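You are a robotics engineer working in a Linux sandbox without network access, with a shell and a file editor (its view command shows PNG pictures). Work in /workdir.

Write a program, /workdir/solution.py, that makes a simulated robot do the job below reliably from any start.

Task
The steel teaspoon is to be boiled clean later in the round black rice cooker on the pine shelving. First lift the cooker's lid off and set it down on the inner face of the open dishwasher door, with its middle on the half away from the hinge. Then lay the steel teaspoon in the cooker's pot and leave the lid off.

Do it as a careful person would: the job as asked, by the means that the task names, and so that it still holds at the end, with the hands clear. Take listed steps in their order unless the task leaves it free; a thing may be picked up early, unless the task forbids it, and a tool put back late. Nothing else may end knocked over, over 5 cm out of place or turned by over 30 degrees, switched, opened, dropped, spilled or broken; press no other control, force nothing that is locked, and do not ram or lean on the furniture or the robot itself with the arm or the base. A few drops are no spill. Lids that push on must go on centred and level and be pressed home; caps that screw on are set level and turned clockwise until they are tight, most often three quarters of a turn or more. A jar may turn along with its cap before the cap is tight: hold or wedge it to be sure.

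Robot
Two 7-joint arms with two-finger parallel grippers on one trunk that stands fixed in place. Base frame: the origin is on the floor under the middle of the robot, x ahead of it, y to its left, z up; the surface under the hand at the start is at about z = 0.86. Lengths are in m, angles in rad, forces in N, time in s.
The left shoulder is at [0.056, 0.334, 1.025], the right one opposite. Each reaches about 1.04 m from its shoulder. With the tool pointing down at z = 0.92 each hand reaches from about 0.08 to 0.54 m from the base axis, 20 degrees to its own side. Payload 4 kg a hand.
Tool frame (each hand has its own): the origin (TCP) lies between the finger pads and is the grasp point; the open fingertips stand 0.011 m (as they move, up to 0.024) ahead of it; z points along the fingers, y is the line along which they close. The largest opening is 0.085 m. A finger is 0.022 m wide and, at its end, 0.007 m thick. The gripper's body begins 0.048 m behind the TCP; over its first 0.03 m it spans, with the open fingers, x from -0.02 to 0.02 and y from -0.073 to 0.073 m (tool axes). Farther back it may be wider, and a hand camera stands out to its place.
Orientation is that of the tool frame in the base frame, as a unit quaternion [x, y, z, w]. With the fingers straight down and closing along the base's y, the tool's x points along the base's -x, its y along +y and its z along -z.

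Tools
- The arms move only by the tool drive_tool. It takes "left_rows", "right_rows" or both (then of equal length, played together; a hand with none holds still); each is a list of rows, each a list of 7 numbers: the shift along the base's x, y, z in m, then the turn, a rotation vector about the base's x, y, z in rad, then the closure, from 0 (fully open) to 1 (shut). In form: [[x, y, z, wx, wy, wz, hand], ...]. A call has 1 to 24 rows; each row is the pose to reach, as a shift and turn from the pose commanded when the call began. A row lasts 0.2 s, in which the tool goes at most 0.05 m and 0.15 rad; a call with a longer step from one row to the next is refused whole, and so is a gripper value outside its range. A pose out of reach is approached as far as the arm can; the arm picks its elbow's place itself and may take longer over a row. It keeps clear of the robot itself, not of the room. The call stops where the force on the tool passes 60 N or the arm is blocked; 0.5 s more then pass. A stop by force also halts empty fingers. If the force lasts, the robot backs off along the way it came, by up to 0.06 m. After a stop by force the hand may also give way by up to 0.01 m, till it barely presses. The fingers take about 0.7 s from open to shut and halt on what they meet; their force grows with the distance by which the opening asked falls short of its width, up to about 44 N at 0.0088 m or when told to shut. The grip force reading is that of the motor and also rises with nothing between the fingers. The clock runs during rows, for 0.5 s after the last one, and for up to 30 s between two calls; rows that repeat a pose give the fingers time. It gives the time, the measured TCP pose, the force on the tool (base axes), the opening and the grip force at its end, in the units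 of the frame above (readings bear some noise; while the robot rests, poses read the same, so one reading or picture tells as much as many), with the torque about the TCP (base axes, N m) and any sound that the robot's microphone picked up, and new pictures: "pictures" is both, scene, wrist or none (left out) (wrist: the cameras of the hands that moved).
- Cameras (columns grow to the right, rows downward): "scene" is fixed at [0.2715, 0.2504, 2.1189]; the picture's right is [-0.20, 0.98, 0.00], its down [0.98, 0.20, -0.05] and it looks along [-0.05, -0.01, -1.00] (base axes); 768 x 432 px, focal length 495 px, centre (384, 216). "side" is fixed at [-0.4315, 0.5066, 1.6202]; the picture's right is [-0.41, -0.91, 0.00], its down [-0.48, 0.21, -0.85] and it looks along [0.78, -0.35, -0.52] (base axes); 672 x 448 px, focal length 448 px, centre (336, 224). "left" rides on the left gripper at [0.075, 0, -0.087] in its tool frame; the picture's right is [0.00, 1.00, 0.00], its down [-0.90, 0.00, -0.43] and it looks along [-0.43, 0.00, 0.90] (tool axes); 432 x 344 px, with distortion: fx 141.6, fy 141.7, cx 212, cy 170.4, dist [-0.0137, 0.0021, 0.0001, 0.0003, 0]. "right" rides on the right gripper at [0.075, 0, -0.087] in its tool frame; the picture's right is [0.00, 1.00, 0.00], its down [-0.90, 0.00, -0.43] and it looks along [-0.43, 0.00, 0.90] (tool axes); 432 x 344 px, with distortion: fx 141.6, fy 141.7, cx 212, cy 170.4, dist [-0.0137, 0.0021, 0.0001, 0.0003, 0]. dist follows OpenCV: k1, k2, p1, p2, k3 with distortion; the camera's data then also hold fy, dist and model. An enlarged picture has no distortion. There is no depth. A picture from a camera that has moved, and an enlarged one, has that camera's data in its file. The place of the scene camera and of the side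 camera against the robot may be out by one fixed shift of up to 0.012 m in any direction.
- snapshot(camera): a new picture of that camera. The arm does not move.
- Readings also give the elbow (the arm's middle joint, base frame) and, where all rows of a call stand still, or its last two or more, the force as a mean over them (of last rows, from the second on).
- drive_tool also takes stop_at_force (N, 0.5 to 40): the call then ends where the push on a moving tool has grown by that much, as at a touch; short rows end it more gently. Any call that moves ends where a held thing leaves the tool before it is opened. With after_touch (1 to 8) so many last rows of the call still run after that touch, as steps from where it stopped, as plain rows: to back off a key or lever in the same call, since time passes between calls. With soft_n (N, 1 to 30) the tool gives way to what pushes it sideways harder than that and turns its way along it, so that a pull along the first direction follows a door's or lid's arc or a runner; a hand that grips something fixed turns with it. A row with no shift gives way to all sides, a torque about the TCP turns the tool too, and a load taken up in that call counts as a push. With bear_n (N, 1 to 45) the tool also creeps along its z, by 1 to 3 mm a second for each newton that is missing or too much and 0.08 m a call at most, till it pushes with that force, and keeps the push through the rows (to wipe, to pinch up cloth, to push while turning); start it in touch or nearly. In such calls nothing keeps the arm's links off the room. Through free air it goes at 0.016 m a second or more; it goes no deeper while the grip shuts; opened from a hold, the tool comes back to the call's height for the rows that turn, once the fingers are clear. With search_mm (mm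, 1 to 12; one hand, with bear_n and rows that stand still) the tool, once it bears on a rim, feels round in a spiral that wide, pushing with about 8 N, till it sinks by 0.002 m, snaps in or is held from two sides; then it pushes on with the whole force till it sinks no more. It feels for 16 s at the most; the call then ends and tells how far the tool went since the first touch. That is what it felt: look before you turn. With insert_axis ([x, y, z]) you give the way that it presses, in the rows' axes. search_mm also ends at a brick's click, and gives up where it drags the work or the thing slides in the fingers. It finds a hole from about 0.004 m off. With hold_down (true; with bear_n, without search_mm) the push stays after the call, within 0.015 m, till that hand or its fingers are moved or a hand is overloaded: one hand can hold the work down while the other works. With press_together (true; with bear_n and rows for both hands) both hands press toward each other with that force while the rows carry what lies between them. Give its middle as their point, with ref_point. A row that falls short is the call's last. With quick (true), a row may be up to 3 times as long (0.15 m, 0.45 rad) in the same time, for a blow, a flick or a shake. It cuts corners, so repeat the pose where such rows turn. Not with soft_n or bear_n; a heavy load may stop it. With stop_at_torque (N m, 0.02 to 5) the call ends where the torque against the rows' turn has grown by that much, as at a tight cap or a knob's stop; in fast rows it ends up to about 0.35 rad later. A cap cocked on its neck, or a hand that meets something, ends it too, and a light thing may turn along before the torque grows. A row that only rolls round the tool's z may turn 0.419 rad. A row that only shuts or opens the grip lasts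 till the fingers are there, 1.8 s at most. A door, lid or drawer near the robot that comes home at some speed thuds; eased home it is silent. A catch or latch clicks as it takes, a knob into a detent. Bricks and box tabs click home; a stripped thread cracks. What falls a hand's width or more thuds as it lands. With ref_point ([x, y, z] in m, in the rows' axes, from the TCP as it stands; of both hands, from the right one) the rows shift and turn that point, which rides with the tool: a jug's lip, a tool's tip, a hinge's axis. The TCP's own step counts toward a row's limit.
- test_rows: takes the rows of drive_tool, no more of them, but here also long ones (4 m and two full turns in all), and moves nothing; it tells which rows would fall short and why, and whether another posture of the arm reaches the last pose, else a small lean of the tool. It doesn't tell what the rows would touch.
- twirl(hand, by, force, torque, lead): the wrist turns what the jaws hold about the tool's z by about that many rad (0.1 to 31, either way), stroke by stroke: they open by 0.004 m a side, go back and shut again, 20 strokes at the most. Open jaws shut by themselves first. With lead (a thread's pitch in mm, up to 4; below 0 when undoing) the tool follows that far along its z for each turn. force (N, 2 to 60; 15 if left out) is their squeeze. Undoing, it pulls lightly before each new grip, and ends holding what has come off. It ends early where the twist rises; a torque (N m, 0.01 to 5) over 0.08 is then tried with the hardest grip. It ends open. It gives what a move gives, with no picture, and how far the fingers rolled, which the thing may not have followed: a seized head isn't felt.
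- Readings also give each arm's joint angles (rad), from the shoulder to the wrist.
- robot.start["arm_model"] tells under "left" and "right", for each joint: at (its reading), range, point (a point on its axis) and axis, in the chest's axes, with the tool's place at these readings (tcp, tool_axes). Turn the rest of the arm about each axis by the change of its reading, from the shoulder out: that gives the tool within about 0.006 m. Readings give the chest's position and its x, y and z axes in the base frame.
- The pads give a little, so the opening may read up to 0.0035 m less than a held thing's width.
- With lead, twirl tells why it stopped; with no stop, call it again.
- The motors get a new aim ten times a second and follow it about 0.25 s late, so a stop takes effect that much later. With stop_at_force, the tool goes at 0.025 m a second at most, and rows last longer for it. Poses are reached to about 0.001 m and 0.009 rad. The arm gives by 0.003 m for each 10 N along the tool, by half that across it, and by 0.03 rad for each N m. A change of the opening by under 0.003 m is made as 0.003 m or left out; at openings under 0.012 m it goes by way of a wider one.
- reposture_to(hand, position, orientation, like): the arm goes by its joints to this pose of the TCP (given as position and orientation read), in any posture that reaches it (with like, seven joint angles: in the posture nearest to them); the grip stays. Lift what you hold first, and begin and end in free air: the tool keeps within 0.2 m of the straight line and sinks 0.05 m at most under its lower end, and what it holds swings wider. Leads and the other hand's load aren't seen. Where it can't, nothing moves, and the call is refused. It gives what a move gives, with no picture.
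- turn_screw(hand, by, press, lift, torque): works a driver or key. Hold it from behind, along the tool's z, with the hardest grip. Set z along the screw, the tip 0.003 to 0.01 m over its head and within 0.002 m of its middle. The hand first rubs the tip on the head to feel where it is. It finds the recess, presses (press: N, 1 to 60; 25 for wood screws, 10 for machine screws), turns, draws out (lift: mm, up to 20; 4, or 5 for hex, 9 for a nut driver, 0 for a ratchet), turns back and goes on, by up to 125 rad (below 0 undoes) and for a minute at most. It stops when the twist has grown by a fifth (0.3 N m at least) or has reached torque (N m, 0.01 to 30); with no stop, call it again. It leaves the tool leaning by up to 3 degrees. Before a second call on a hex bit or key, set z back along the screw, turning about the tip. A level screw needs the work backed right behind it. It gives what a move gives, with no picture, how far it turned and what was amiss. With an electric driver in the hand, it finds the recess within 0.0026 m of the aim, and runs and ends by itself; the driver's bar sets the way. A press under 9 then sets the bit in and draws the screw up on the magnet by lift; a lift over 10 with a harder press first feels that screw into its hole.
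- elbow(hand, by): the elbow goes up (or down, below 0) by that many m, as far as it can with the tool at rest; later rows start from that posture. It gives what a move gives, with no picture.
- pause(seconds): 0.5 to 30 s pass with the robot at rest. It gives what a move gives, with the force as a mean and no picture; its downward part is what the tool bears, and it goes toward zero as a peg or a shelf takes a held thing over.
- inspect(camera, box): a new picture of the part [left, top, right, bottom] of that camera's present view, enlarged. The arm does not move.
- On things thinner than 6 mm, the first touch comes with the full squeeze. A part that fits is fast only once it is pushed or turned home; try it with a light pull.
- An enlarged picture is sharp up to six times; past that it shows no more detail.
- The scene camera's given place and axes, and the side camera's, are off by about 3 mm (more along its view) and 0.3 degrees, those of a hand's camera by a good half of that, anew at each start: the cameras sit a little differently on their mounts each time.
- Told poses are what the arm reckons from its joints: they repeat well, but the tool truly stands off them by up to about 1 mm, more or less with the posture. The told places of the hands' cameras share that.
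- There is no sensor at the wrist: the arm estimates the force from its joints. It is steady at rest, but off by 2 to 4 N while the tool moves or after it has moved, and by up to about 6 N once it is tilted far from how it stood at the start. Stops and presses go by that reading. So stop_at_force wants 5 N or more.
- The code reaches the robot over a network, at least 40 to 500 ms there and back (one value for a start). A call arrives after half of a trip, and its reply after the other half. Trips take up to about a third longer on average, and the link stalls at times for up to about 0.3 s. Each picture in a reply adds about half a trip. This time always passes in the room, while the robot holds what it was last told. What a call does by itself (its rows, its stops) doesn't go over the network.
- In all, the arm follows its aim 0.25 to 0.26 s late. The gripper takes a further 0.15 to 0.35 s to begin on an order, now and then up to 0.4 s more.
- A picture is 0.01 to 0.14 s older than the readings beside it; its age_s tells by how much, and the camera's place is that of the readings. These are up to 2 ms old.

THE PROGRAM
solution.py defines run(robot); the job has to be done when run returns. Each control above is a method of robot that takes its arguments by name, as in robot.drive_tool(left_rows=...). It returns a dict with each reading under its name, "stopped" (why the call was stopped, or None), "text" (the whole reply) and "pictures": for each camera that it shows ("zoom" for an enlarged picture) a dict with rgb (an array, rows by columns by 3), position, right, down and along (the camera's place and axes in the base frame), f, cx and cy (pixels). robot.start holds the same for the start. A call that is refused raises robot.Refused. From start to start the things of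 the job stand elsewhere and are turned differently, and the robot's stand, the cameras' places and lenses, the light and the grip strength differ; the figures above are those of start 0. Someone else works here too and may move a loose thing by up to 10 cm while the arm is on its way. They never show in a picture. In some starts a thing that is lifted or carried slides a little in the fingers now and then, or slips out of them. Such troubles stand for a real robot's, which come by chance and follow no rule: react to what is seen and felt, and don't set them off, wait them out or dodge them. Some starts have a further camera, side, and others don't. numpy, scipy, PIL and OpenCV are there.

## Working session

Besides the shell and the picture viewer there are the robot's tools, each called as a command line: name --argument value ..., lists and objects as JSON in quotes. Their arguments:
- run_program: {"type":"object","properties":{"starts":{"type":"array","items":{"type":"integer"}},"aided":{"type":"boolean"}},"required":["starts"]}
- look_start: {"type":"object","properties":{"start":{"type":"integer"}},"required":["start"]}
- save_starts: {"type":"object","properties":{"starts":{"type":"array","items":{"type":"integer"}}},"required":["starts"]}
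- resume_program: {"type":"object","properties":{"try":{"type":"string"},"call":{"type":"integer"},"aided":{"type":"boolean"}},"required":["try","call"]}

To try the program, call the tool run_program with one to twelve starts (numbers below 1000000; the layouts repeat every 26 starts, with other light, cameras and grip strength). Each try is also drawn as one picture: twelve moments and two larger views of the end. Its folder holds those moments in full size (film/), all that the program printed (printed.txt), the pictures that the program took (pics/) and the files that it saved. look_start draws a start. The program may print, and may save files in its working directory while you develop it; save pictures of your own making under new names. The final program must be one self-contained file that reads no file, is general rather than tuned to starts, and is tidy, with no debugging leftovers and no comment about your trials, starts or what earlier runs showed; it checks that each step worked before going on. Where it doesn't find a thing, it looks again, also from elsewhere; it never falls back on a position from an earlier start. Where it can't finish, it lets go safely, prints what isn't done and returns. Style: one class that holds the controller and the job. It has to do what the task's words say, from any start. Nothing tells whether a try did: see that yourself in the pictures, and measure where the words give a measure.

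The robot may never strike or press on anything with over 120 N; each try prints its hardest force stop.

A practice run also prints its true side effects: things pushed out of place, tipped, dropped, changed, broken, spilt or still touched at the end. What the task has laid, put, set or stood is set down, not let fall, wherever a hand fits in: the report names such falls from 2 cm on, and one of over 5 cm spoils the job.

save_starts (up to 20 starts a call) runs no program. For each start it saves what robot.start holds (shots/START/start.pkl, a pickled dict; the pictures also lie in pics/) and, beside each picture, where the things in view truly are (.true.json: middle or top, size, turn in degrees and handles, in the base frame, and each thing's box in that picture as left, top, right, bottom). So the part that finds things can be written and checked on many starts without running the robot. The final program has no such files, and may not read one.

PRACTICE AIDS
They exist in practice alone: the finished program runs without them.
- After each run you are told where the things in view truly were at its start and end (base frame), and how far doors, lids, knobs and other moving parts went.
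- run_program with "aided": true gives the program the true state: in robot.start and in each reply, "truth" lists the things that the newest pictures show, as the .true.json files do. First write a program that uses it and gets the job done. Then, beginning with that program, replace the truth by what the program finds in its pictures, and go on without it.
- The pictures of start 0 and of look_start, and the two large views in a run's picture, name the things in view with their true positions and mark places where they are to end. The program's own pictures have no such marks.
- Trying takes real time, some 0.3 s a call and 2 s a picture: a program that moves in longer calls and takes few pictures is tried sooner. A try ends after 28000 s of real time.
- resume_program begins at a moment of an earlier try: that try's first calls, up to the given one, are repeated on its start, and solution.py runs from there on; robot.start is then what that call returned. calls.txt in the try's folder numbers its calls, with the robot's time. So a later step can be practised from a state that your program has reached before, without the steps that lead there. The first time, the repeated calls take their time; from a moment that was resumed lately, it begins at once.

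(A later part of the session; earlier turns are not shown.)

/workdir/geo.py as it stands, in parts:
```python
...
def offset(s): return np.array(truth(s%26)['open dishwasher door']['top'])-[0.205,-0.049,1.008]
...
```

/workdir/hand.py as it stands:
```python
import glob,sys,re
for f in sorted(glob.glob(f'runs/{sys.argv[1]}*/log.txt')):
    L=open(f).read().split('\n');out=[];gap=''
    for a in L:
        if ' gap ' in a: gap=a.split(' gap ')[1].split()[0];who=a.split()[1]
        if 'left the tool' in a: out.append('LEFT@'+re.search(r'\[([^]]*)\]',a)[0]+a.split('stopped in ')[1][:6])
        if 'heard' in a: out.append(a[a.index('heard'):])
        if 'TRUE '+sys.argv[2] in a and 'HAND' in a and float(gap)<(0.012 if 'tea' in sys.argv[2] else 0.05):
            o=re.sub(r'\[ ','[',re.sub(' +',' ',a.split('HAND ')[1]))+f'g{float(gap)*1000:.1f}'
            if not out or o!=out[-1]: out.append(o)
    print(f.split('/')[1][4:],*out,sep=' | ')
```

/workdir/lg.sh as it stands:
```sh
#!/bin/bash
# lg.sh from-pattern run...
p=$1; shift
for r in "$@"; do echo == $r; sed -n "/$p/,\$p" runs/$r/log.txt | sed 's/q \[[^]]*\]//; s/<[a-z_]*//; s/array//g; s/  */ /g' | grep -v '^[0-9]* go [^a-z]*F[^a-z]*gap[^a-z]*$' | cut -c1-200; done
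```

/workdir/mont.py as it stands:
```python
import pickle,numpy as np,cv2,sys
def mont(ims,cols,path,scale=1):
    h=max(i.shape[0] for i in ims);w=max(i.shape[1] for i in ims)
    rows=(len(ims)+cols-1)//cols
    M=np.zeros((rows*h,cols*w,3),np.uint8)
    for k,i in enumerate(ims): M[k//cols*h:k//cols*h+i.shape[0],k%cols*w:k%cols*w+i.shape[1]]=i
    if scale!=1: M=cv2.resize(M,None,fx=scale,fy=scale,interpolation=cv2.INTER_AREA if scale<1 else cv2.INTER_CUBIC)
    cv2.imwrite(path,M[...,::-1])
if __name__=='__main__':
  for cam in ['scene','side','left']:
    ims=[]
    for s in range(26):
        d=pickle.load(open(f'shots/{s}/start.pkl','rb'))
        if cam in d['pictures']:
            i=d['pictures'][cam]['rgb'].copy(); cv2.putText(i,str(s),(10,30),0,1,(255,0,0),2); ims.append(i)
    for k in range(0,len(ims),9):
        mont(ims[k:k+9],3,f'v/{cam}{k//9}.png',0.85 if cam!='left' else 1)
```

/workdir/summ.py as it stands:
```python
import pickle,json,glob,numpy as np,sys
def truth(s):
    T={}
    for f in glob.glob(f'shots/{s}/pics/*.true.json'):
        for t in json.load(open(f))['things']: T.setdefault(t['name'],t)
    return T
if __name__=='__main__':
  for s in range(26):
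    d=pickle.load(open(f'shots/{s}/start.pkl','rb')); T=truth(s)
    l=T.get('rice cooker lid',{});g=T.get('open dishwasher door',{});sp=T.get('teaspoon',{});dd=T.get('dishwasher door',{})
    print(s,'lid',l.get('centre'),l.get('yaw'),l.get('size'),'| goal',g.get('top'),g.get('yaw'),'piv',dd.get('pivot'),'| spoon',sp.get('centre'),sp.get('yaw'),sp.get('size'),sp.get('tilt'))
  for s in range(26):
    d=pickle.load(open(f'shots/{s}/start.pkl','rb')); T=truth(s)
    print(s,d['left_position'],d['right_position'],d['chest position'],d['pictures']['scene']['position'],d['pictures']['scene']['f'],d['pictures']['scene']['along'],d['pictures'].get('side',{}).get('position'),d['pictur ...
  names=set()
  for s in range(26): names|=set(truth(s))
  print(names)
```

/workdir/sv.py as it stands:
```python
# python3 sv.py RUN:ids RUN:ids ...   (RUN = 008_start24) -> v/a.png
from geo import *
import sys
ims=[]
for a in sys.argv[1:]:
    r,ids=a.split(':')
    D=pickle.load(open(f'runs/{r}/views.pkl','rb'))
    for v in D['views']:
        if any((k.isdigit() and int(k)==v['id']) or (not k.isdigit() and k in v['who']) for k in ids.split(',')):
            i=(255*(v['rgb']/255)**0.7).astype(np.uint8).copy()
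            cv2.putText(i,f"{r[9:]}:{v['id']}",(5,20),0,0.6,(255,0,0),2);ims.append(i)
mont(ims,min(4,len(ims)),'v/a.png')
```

```bash
cd /workdir && sed -n 305,392p main.py && cat t2.py && cat geo.py
```

```text
        """Balls [x, y, z, radius] that cover the hand and wrist but the pads; z runs up the arm."""
        balls = [[0, 0, z, 0.041] for z in (0.125, 0.16, 0.195, 0.23, 0.265)]
        balls += [[0, 0, 0.31, 0.06], [-0.036, 0, 0.09, 0.02], [-0.036, 0, 0.11, 0.02]]
        for side in (1, -1):
            balls += [[0, side * 0.02, 0.08, 0.028], [0.078, side * 0.008, 0.098, 0.02],
                      [0.064, side * 0.032, 0.15, 0.017]]
            for x in (0.01, -0.01):
                balls += [[x, side * (0.021 + 0.5 * gap), 0.027, 0.01],
                          [x, side * (0.037 + 0.3 * gap), 0.048, 0.01],
                          [x, side * (0.052 + 0.15 * gap), 0.069, 0.01]]
        return np.array(balls)

    def clearance(self, points, radii):
        """The least distance of balls from the fittings, and from the cooker once it is known."""
        local = self.in_room(points)[:, None]
        beyond = np.maximum(FITTINGS[:, 0] - local, local - FITTINGS[:, 1])
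        distance = (np.linalg.norm(np.maximum(beyond, 0), axis=2) + np.minimum(beyond.max(2), 0)).min(1)
        if self.pot is not None:
            out, z = np.linalg.norm(points[:, :2] - self.pot[:2], axis=1), points[:, 2]
            aside = np.maximum(out - LID_RADIUS, np.interp(z, POT_DEPTHS, POT_RADII) - out)
            distance = np.minimum(distance, np.hypot(np.maximum(aside, 0), np.maximum(z - POT_DEPTHS[-1], 0)))
        return (distance - radii).min()

    def hand_clearance(self, pose, gap):
        balls = self.hand_balls(gap)
        return self.clearance(self.placed(pose, balls[:, :3]), balls[:, 3])

    @staticmethod
    def steps_through(start, poses, step):
        path = []
        for pose in poses:
            change = pose - start
            count = int(max(np.linalg.norm(change[:3]) / step, np.linalg.norm(change[3:]) / 0.11)) + 1
            path += [start + change * k / count for k in range(1, count + 1)]
            start = pose
        return path

    def path_clearance(self, poses, gap):
        """The least clearance of arm and hand on the way through poses; -1 if out of reach."""
        joints, least = np.array(self.reading["left_joint angles"]), np.inf
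        for pose in self.steps_through(self.pose, poses, 0.025):
            joints = self.solve(pose, joints)
            if joints is None:
                return -1.0
            shoulder, elbow, wrist = self.chain(joints)[2][[1, 3, 5]]
            least = min(least, self.hand_clearance(pose, gap), self.clearance(elbow[None], 0.07),
                        self.clearance(self.line([shoulder, elbow, wrist], 24), 0.048))
        return least

    def best_path(self, options, gap):
        """Of (cost, poses) options, the cheapest in reach, where a lack of room adds to the cost."""
        def squeeze(clearance):
            return (max(0.0, 0.022 - clearance) / 0.007) ** 2 if clearance > 0.005 else np.inf

        rough = [cost + squeeze(self.hand_clearance(poses[-1], gap)) for cost, poses in options]
        best_cost, best = np.inf, None
        for index in np.argsort(rough)[:250]:
            if rough[index] >= best_cost - 0.2:
                break
            cost, poses = options[index]
            cost += squeeze(self.path_clearance(poses, gap))
            if cost < best_cost:
                best_cost, best = cost, poses
        return best

    # ---------------------------------------------------------------- moving

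    def drive(self, rows, **options):
        """Play rows with the present opening; False if the call was stopped."""
        rows = [[*map(float, row), float(1 - self.gap / FULL_GAP)] for row in rows]
        self.reading = self.robot.drive_tool(left_rows=rows, **options)
        return not self.reading["stopped"]

    def travel(self, *poses, step=0.035, **options):
        """Go through the poses; False if the tool was stopped on the way."""
        path = self.steps_through(self.pose, poses, step)
        for first in range(0, len(path), 24):
            here, part = self.pose, path[first:first + 24]
            back = self.turn_of(here).T
            self.heading = (here[5] + part[-1][5]) / 2
            rows = [np.r_[pose[:3] - here[:3], Rotation.from_matrix(self.turn_of(pose) @ back).as_rotvec()]
                    for pose in part]
            if not self.drive(rows, **options):
                return False
        return True

    def go(self, *poses, gap=None):
        """Move the empty hand through free air."""
from t1 import *
import itertools
from main import *
def goto(J,poses):
    q=np.array(J.reading['left_joint angles'])
    for p in J.steps_through(J.pose,poses,0.025):
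        q=J.solve(p,q);assert q is not None
    J.heading=p[5];J.reading=dict(J.reading,left_position=p[:3],left_orientation=Rotation.from_matrix(J.tool_axes(p)).as_quat());J.reading['left_joint angles']=q
for s in range(26):
    J=job(s);T=truth(s);J.room=np.r_[offset(s)+[0.281,-0.049,0],0,0,0]
    J.reading=dict(J.reading,left_position=[0.28,0.33,1.24],left_orientation=Rotation.from_matrix(J.tool_axes(J.pose_at([0,0,0],0,30))).as_quat());J.reading['left_joint angles']=[0.01,-0.555,0.005,1.71,0.007,1.466,0]
    J.pot=np.r_[T['rice cooker lid']['centre'][:2],0,0,0,0]
    goto(J,[J.lobby(),J.room_pose(-0.01,0.59,1.2,65,25)])
    spoon=np.r_[T['teaspoon']['centre'][:2],1.078,0,0,np.radians(T['teaspoon']['yaw'])]
    options=[];lab={};t=time.time()
    for flip, pitch, roll in itertools.product((180, 0), range(-25, 36, 5), range(-20, 21, 4)):
        grip = J.spoon_grip(spoon, flip, pitch, roll)
        cost = (roll / 10) ** 2 + (((pitch - 8) / 18) ** 2 if flip else 1 + ((pitch - 25) / 18) ** 2)
        options.append((cost, [J.sill_stage(grip), J.backed(grip, 0.03, 0.02), grip]));lab[id(options[-1][1])]=(flip,pitch,roll)
    p=J.best_path(options,SPOON_GAP)
    if p is None: print(s,'none');continue
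    print(s,lab[id(p)],round(J.path_clearance(p,SPOON_GAP),3),round(time.time()-t,1),end=' | ');t=time.time()
    goto(J,p);back=J.turn_of(J.pose).T;held=J.place_of(back@(spoon-J.pose)[:3],back@J.turn_of(spoon),0);goto(J,p[:1])
    l=J.laying_path(held)
    if l is None: print('nolay');continue
    R=J.turn_of(l[-1])@J.turn_of(held)
    ends=np.array([J.placed(q,J.placed(held,SPOON_AXIS)) for q in J.steps_through(l[0],l[1:3],0.01)]).reshape(-1,3)
    print(np.degrees(l[-1][3:]).round(),Rotation.from_matrix(R).as_euler('ZYX',degrees=True).round(),round(J.path_clearance(l,0.01),3),'spoon',round(J.clearance(ends,0),3),round(time.time()-t,1))
import numpy as np,cv2,pickle
from summ import truth
from mont import mont
def load(s): return pickle.load(open(f'shots/{s}/start.pkl','rb'))
def offset(s): return np.array(truth(s%26)['open dishwasher door']['top'])-[0.205,-0.049,1.008]
def project(p,P):
    d=np.asarray(P,float)-p['position']
    z=d@p['along']; x=d@p['right']/z; y=d@p['down']/z
    if 'dist' in p and p['dist'] is not None:
        k1,k2,p1,p2,k3=p['dist']; r=x*x+y*y; g=1+k1*r+k2*r*r+k3*r**3
        x,y=x*g+2*p1*x*y+p2*(r+2*x*x),y*g+p1*(r+2*y*y)+2*p2*x*y
    u=p['cx']+p['f']*x; v=p['cy']+p.get('fy',p['f'])*y
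    u=np.where(z>0,u,-1e4)
    return np.stack([u,v],-1)
def plane(p,o,a,b,w,h,res,half=0.5):
    j,i=np.meshgrid(np.arange(w),np.arange(h))
    P=np.array(o)+j[...,None]*res*np.array(a)+i[...,None]*res*np.array(b)
    uv=(project(p,P)-half).astype(np.float32)
    return cv2.remap(p['rgb'],uv[...,0],uv[...,1],cv2.INTER_CUBIC)
def grid(im,a0,da,b0,db,step=0.05):
    im=im.copy();h,w=im.shape[:2];ov=im.copy()
    for k in range(-60,60):
        u=int(round((k*step-a0)/da))
        if 0<=u<w: cv2.line(ov,(u,0),(u,h),(0,255,255),1); 
        v=int(round((k*step-b0)/db))
        if 0<=v<h: cv2.line(ov,(0,v),(w,v),(0,255,255),1)
    im=cv2.addWeighted(im,0.75,ov,0.25,0)
    for k in range(-60,60,2):
        u=int(round((k*step-a0)/da));v=int(round((k*step-b0)/db))
        if 0<=u<w: cv2.putText(im,'%.2f'%(k*step),(u,12),0,0.4,(255,0,0),1)
        if 0<=v<h: cv2.putText(im,'%.2f'%(k*step),(0,v),0,0.4,(255,0,0),1)
    return im
def ray(p,uv):
    K=np.array([[p['f'],0,p['cx']],[0,p.get('fy',p['f']),p['cy']],[0,0,1]])
    x,y=cv2.undistortPoints(np.array([[uv]],float),K,np.array(p.get('dist',np.zeros(5)),float))[0,0]
    d=p['along']+x*p['right']+y*p['down'];return d/np.linalg.norm(d)
def tri(obs):
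    A=np.zeros((3,3));b=np.zeros(3)
    for p,uv in obs:
        d=ray(p,uv);M=np.eye(3)-np.outer(d,d);A+=M;b+=M@p['position']
    P=np.linalg.solve(A,b);return P.round(3),[np.round(project(p,P)-uv,1) for p,uv in obs]
```

```bash
cd /workdir && ./lg.sh start 010_start6 | cut -c1-170; python3 hand.py 010 teaspoon; python3 hand.py 009 teaspoon
```

```text
== 010_start6
start10 | [-7 -1 18] [-26 0 20]g6.1 | [-8 0 18] [-27 0 19]g6.1 | [-8 -1 19] [-27 0 19]g6.1 | [-8 0 18] [-27 0 20]g6.1 | [-8 0 19] [-27 0 20]g6.1 | [-7 -1 18] [-27 0 20]g6.1 | [-7 0 18] [-26 0 21]g6.1
start15 | [8 0 18] [28 -1 18]g6.0 | [8 -1 17] [28 0 18]g6.0 | [8 0 17] [27 0 18]g6.0 | [8 0 18] [28 0 18]g6.0 | [8 0 17] [27 1 20]g6.0
start18 | [9 1 22] [28 1 18]g6.0 | [10 1 22] [28 0 16]g6.0 | [9 0 22] [28 0 16]g6.0 | [10 0 21] [29 -1 15]g6.0 | [10 0 21] [29 0 15]g6.0 | [10 1 21] [28 0 16]g6.0 | [10 1 21] [29 0 15]g6.0
start24 | [-7 1 17] [-26 0 17]g6.1 | [-7 1 18] [-26 0 16]g6.1 | [-7 1 18] [-26 0 17]g6.1 | [-7 0 17] [-26 0 17]g6.1 | [-7 3 15] [-26 0 14]g2.7 | [-7 3 15] [-26 1 13]g2.7 | [-7 3 15] [-26 0 10]g2.7
start6 | [7 1 18] [26 0 14]g5.9 | [7 0 18] [26 0 13]g5.9 | LEFT@[0.27  0.531 1.181]row 8  | heard: thud
start7 | [-6 0 18] [-26 0 18]g6.0 | [-7 0 17] [-25 0 18]g6.0 | [-6 1 18] [-25 0 19]g6.0 | [-7 0 18] [-26 0 18]g6.0 | [-6 0 17] [-25 0 18]g6.0 | [-8 0 18] [-27 0 18]g6.0 | [-9 0 18] [-29 0 17]g6.0 | [-10 0 18] [-29 -1 18]g6.0
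start8 | [13 0 19] [32 0 17]g5.9 | [12 0 19] [32 0 17]g5.9 | [12 -1 18] [32 -1 17]g5.9 | [12 0 19] [32 0 17]g5.9 | [11 0 18] [30 0 16]g5.6 | [11 0 18] [30 0 15]g5.6 | [12 0 18] [31 0 15]g5.6
start9 | [-9 1 22] [-27 0 13]g6.0 | LEFT@[0.306 0.704 1.137]row 4  | [-27 12 43] [-45 11 35]g0.0 | [-7 0 21] [-25 0 12]g6.0 | LEFT@[0.303 0.695 1.136]row 4  | [-22 0 47] [-40 0 39]g0.0 | [-7 0 21] [-25 -1 13]g6.0 | [-7 0 20] [-25 0 12]g6.0 | [-7 0 21] [-25 0 13]g6.0 | [-7 0 19] [-25 -1 12]g6.0 | [-7 -1 20] [-25 -1 12]g6.0 | [-8 -1 20] [-25 0 12]g6.0
start14
start15 | LEFT@[0.294 0.471 1.171]row 6  | heard: thud
start18
start19
start2
start21
start23
start3
start4
start5
start6 | LEFT@[0.249 0.695 1.136]row 4 
start7 | LEFT@[0.272 0.583 1.18 ]row 4  | heard: thud, thud
```

View /workdir/start0/pics/000_side.png

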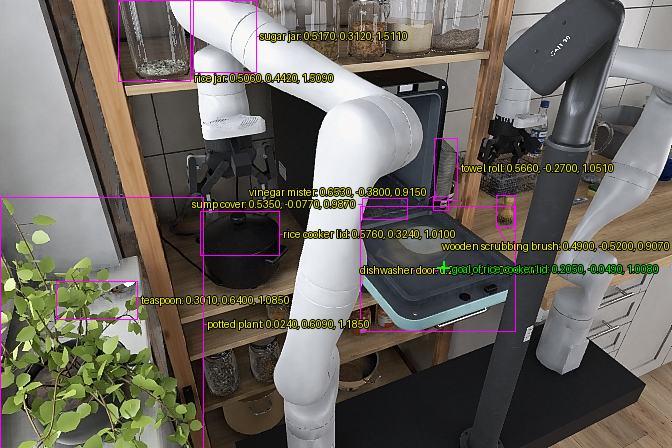

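```bash
cd /workdir && sed -n 268,306p main.py; cat runs/010_start6/log.txt | sed 's/  */ /g' | cut -c1-190
```

```text
        if fit > 0.25:
            self.camera_shift = self.camera_shift + shift
            for view in views:
                view["position"] = view["position"] + view["axes"] @ shift
        return fit

    # ---------------------------------------------------------------- arm and clearance

    def chain(self, joints):
        """The TCP, the tool's axes, and each joint's point and axis, at these joint angles."""
        turn, shift = np.array(self.reading["chest axes"]).T, np.array(self.reading["chest position"])
        points, axes = [], []
        for angle, at, point, axis in zip(joints, self.arm["at"], self.arm["point"], self.arm["axis"]):
            points.append(turn @ point + shift)
            axes.append(turn @ axis)
            turn = turn @ cv2.Rodrigues(np.multiply(axis, angle - at))[0]
            shift = points[-1] - turn @ point
        return (turn @ self.arm["tcp"] + shift, turn @ np.transpose(self.arm["tool_axes"]),
                np.array(points), np.array(axes))

    def solve(self, pose, joints):
        """Joint angles near the given ones that reach a pose well inside their ranges, or None."""
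        low, high = (np.array(self.arm["range"]) + [0.05, -0.05]).T
        low[3] = 0.3                                     # the elbow stays a little bent
        wanted = self.tool_axes(pose)
        for _ in range(15):
            tcp, tool, points, axes = self.chain(joints)
            error = np.r_[pose[:3] - tcp, 0.15 * np.cross(tool.T, wanted.T).sum(0)]
            if np.linalg.norm(error) < 0.0005:
                return joints
            jacobian = np.vstack([np.cross(axes, tcp - points).T, 0.3 * axes.T])
            change = jacobian.T @ np.linalg.solve(jacobian @ jacobian.T + 1e-4 * np.eye(6), error)
            joints = np.clip(joints + change, low, high)
        return None

    @staticmethod
    def hand_balls(gap):
        """Balls [x, y, z, radius] that cover the hand and wrist but the pads; z runs up the arm."""
        balls = [[0, 0, z, 0.041] for z in (0.125, 0.16, 0.195, 0.23, 0.265)]
0 __init__ 0.0 [0.262 0.378 1.27 ] F [0.0, 0.0, 0.0] gap 0.0851 q [-1.1 -0.2 -0.6 1.3 -0.1 2.1 -2.6] 
 TRUE rice cooker lid [0.628, 0.381, 1.01] -118.0 0 [0.978, 1.041]
 TRUE teaspoon [0.245, 0.706, 1.085] 112.0 0 [1.078, 1.092]
1 go_home<find_door 8.4 [0.28 0.33 1.24] F [1.3, 0.2, -0.3] gap 0.0851 q [ 0. -0.6 0. 1.7 0. 1.5 -0. ] 
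 see 1 find_door 0.45 [ 0.283 -0.051 0. ] [0. 0. 0.2]
3 go<find_door 11.6 [0.282 0.158 1.2 ] F [0.6, 0.9, 0.4] gap 0.0851 q [ 0.3 -0.4 -0.1 1.8 -0.2 1.3 0.4] 
 cal 0.4281718621489974 [-2.097 -0.892 0.17 ]
 see 2 find_door 0.49 [ 0.28 -0.048 0. ] [0. 0. 0.]
5 go<find_door 14.7 [0.35 0.332 1.15 ] F [0.8, -1.2, 1.4] gap 0.0851 q [-0. -0.5 0. 2. -0. 1. 0. ] 
 TRUE rice cooker [0.628, 0.381, 0.922] -118.0 0 [0.86, 0.985]
6 go<find_disc 16.0 [0.431 0.332 1.151] F [1.0, 1.0, 0.0] gap 0.0851 q [-0. -0.4 -0. 2.1 -0. 0.7 0. ] 
 see 3 find_disc<move_lid 0.51 [0.627 0.381 0.978] [0. 0. 0.]
 plan (array([0.627, 0.381, 1.033]), array([ 4., -42., 5.]), 'clear', 0.044)
8 go<grip_lid 18.2 [0.577 0.377 1.088] F [1.2, 0.6, 0.8] gap 0.0703 q [-0. 0.1 0.1 1.9 -0. 0.4 0. ] 
 see 4 lid_from_close<grip_lid 0.44 [0.628 0.381 0.978] [0. 0. 0.]
 see 4 lid_from_close<grip_lid 0.46 [0.628 0.381 0.978] [0. 0. 0.]
10 go<grip_lid 19.4 [0.596 0.379 1.063] F [1.9, 0.8, 0.9] gap 0.0703 q [-0. 0.1 0.1 1.9 -0. 0.3 0. ] 
11 touch_down<grip_lid 23.0 [0.623 0.38 1.032] F [1.5, 0.9, 0.6] gap 0.0703 q [-0.1 0.2 0. 1.9 -0.1 0.3 0.1] 
12 set_gap<grip_lid 25.2 [0.623 0.381 1.033] F [2.3, 0.4, 1.1] gap 0.0437 q [-0.1 0.2 0. 1.9 -0.1 0.3 0.1] 
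13 carry_lid<move_lid 26.7 [0.623 0.38 1.057] F [1.4, 0.4, -4.7] gap 0.0437 q [-0.1 0.2 0. 1.9 -0.1 0.3 0.1] 
 TRUE rice cooker lid [0.628, 0.381, 1.035] -118.0 0 [1.003, 1.067] HAND [-11 0 20] [5 0 3]
14 carry_lid<move_lid 32.1 [0.262 0.023 1.103] F [0.9, 2.7, -3.8] gap 0.0433 q [ 0.5 -0.3 -0.3 2.2 -0.3 0.6 0.3] 
 TRUE rice cooker lid [0.265, 0.019, 1.078] 179.0 1 [1.043, 1.112] HAND [-13 0 22] [2 0 5]
15 carry_lid<move_lid 33.4 [ 0.227 -0.04 1.1 ] F [1.4, 1.7, -3.3] gap 0.0433 q [ 0.6 -0.2 -0.4 2.1 -0.3 0.5 0.4] 
 TRUE rice cooker lid [0.23, -0.045, 1.075] 167.0 1 [1.042, 1.107] HAND [-13 -1 22] [2 0 5]
16 touch_down<carry_lid 36.8 [ 0.229 -0.04 1.068] F [0.5, 0.1, -2.5] gap 0.0433 q [ 0.7 -0.2 -0.4 2.2 -0.4 0.4 0.4] stopped in row 14 TOUCH
 TRUE rice cooker lid [0.23, -0.045, 1.043] 167.0 1 [1.01, 1.076] HAND [-13 0 22] [3 0 5]
17 set_gap<let_go 38.3 [ 0.229 -0.04 1.068] F [0.8, 0.1, -0.4] gap 0.0703 q [ 0.6 -0.2 -0.4 2.2 -0.4 0.4 0.4] 
 TRUE rice cooker lid [0.23, -0.045, 1.041] 167.0 2 [1.004, 1.077] HAND [-15 1 23] [1 0 7]
18 go<let_go 39.3 [ 0.212 -0.003 1.123] F [0.6, 1.5, -0.3] gap 0.0703 q [ 0.7 -0.4 -0.3 2.1 -0.4 0.7 0.4] 
19 go<find_disc 40.8 [0.251 0.102 1.19 ] F [1.9, 1.5, -0.3] gap 0.0851 q [ 0.5 -0.4 -0.1 1.8 -0.2 1.3 0.3] 
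 see 5 find_disc<move_lid 0.38 [ 0.227 -0.045 1.009] [0. 0. 0.]
21 go<move_lid 43.8 [0.35 0.333 1.15 ] F [1.1, -0.3, 0.8] gap 0.0851 q [ 0.1 -0.5 0. 2. 0.1 1. -0.1] 
22 go<find_disc 45.2 [0.43 0.331 1.15 ] F [2.0, 0.7, 0.5] gap 0.0851 q [ 0.1 -0.4 0. 2.1 0.1 0.7 -0.1] 
 see 6 find_disc<find_pot 0.37 [0.629 0.381 0. ] [0. 0. 0.]
24 go<find_pot 47.4 [0.579 0.378 1.085] F [0.9, 0.5, 0.9] gap 0.0851 q [ 0.1 0.1 0.2 1.9 -0.1 0.4 0.1] 
 see 7 find_pot<move_spoon 0.23 [0.628 0.38 0. ] [0. 0. 0.]
26 go<move_spoon 50.0 [0.35 0.331 1.15 ] F [2.5, 1.2, -0.4] gap 0.0851 q [ 0.1 -0.5 0.1 2. 0. 1. -0. ] 
27 go<find_spoon 53.1 [0.27 0.541 1.2 ] F [1.3, -1.2, -0.5] gap 0.0851 q [-0.4 -0.3 0.1 1.7 0.3 1.4 -0.6] 
 see 8 find_spoon<move_spoon 0.52 [0.245 0.706 1.078] [ 0. 0. 111.]
 plan (array([0.244, 0.709, 1.104]), array([ 11., 4., -69.]), 'clear', 0.016)
29 go<grip_spoon 59.4 [0.262 0.589 1.171] F [1.1, -0.5, 0.2] gap 0.0377 q [-0.1 -0. 0.7 1.5 0.2 1.6 2. ] 
30 go<grip_spoon 60.9 [0.246 0.703 1.153] F [1.0, -1.2, 0.1] gap 0.0377 q [-0.3 0.2 0.9 1.4 0. 1.5 2.4] 
 see 9 spoon_from_close<grip_spoon 0.38 [0.246 0.707 1.078] [ 0. 0. 111.7]
32 go<grip_spoon 62.6 [0.244 0.709 1.122] F [1.2, 0.1, 1.1] gap 0.0178 q [-0.3 0.2 0.9 1.5 0. 1.4 2.3] 
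33 touch_down<grip_spoon 65.0 [0.245 0.71 1.104] F [0.2, -0.8, 1.5] gap 0.0178 q [-0.3 0.2 0.9 1.5 -0. 1.3 2.3] stopped in row 8 TOUCH
 see 10 spoon_from_close<grip_spoon 0.29 [0.245 0.706 1.078] [ 0. 0. 111.3]
35 set_gap<grip_spoon 67.1 [0.245 0.71 1.104] F [0.3, 0.1, 0.5] gap 0.0059 q [-0.3 0.2 0.9 1.5 -0. 1.3 2.3] 
 TRUE teaspoon [0.246, 0.707, 1.085] 113.0 11 [1.075, 1.095] HAND [ 7 1 18] [26 0 14]
36 carry_spoon<move_spoon 68.6 [0.245 0.709 1.133] F [0.4, 0.4, -2.9] gap 0.0059 q [-0.3 0.2 0.9 1.4 0. 1.4 2.3] 
 TRUE teaspoon [0.246, 0.706, 1.114] 113.0 9 [1.1, 1.128] HAND [ 7 0 18] [26 0 13]
 TRUE teaspoon [0.246, 0.706, 1.114] 113.0 9 [1.1, 1.129]
38 carry_spoon<move_spoon 71.2 [0.27 0.531 1.181] F [1.3, -0.4, 0.0] gap 0.0 q [ 0. -0.1 0.6 1.5 0.2 1.7 1.8] stopped in row 8 (left hand): the held thing left the tool heard: thud
 TRUE teaspoon [0.298, 0.487, 0.096] -60.0 141 [0.054, 0.138]
39 go<find_spoon 76.3 [0.27 0.542 1.2 ] F [3.1, -0.5, 0.8] gap 0.0851 q [-0.4 -0.3 0.1 1.7 0.3 1.4 -0.7] 
 TRUE teaspoon [0.253, 0.549, 0.007] -6.0 13 [-0.003, 0.018]
 see 12 find_spoon<move_spoon 0.17 [0.299 0.771 1.078] [ 0. 0. 174.]
41 go<find_spoon 78.8 [0.26 0.561 1.2 ] F [1.9, -0.4, -0.6] gap 0.0851 q [-0.5 -0.2 -0. 1.6 0.4 1.5 -1.2] 
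 see 13 find_spoon<move_spoon 0.17 [0.286 0.769 1.078] [ 0. 0. 175.7]
43 go<find_spoon 82.4 [0.24 0.591 1.2 ] F [1.2, -0.3, -0.2] gap 0.0851 q [-0.2 -0.4 0.6 1.7 0.1 1.3 0.3] 
 see 14 find_spoon<move_spoon 0.34 [0.144 0.681 1.078] [ 0. 0. 175.7]
 plan None
```

```bash
cd /workdir && python3 - <<'E'
from geo import *
for s in range(26):
    T=truth(s);o=offset(s)+[0.281,-0.049,0]
    t=T['teaspoon'];l=T['rice cooker lid']
    print(s,o[:2].round(3),'spoon room',(np.array(t['centre'])-o)[:2].round(3),round(t['yaw']),'lid',(np.array(l['centre'])-o)[:2].round(3))
E
python3 sv.py 010_start6:find_spoon,spoon_from_close,carry_spoon
```

```text
0 [ 0.281 -0.049] spoon room [0.02  0.689] -76 lid [0.295 0.373]
1 [ 0.281 -0.049] spoon room [-0.024  0.726] -118 lid [0.322 0.377]
2 [ 0.281 -0.049] spoon room [0.049 0.638] 169 lid [0.352 0.444]
3 [ 0.281 -0.049] spoon room [0.025 0.67 ] 45 lid [0.342 0.318]
4 [ 0.281 -0.049] spoon room [-0.001  0.754] -79 lid [0.315 0.43 ]
5 [ 0.281 -0.049] spoon room [-0.033  0.696] -52 lid [0.339 0.369]
6 [ 0.281 -0.049] spoon room [-0.036  0.755] 112 lid [0.347 0.43 ]
7 [0.281 0.001] spoon room [0.06  0.644] 150 lid [0.332 0.451]
8 [ 0.281 -0.049] spoon room [0.012 0.71 ] -120 lid [0.302 0.473]
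9 [ 0.281 -0.049] spoon room [-0.023  0.73 ] 45 lid [0.282 0.444]
10 [0.281 0.001] spoon room [0.025 0.739] -51 lid [0.27  0.351]
11 [ 0.281 -0.049] spoon room [-0.031  0.743] 118 lid [0.372 0.438]
12 [ 0.281 -0.049] spoon room [0.03 0.67] 141 lid [0.306 0.359]
13 [0.331 0.001] spoon room [0.059 0.747] 119 lid [0.286 0.364]
14 [ 0.281 -0.049] spoon room [-0.049  0.659] -107 lid [0.34  0.439]
15 [ 0.281 -0.049] spoon room [-0.004  0.657] 102 lid [0.29  0.361]
16 [0.331 0.001] spoon room [-0.012  0.734] 153 lid [0.313 0.441]
17 [0.331 0.001] spoon room [-0.026  0.715] -23 lid [0.3   0.369]
18 [ 0.281 -0.049] spoon room [0.035 0.761] 131 lid [0.325 0.478]
19 [0.331 0.001] spoon room [0.01  0.649] 42 lid [0.322 0.336]
20 [0.281 0.001] spoon room [-0.008  0.743] 129 lid [0.325 0.44 ]
21 [ 0.281 -0.049] spoon room [0.054 0.751] 146 lid [0.278 0.471]
22 [ 0.281 -0.049] spoon room [-0.021  0.746] 104 lid [0.332 0.463]
23 [0.281 0.001] spoon room [0.065 0.741] 111 lid [0.348 0.412]
24 [0.431 0.001] spoon room [-0.019  0.657] 112 lid [0.404 0.42 ]
25 [0.281 0.001] spoon room [-0.026  0.743] -84 lid [0.303 0.366]
```

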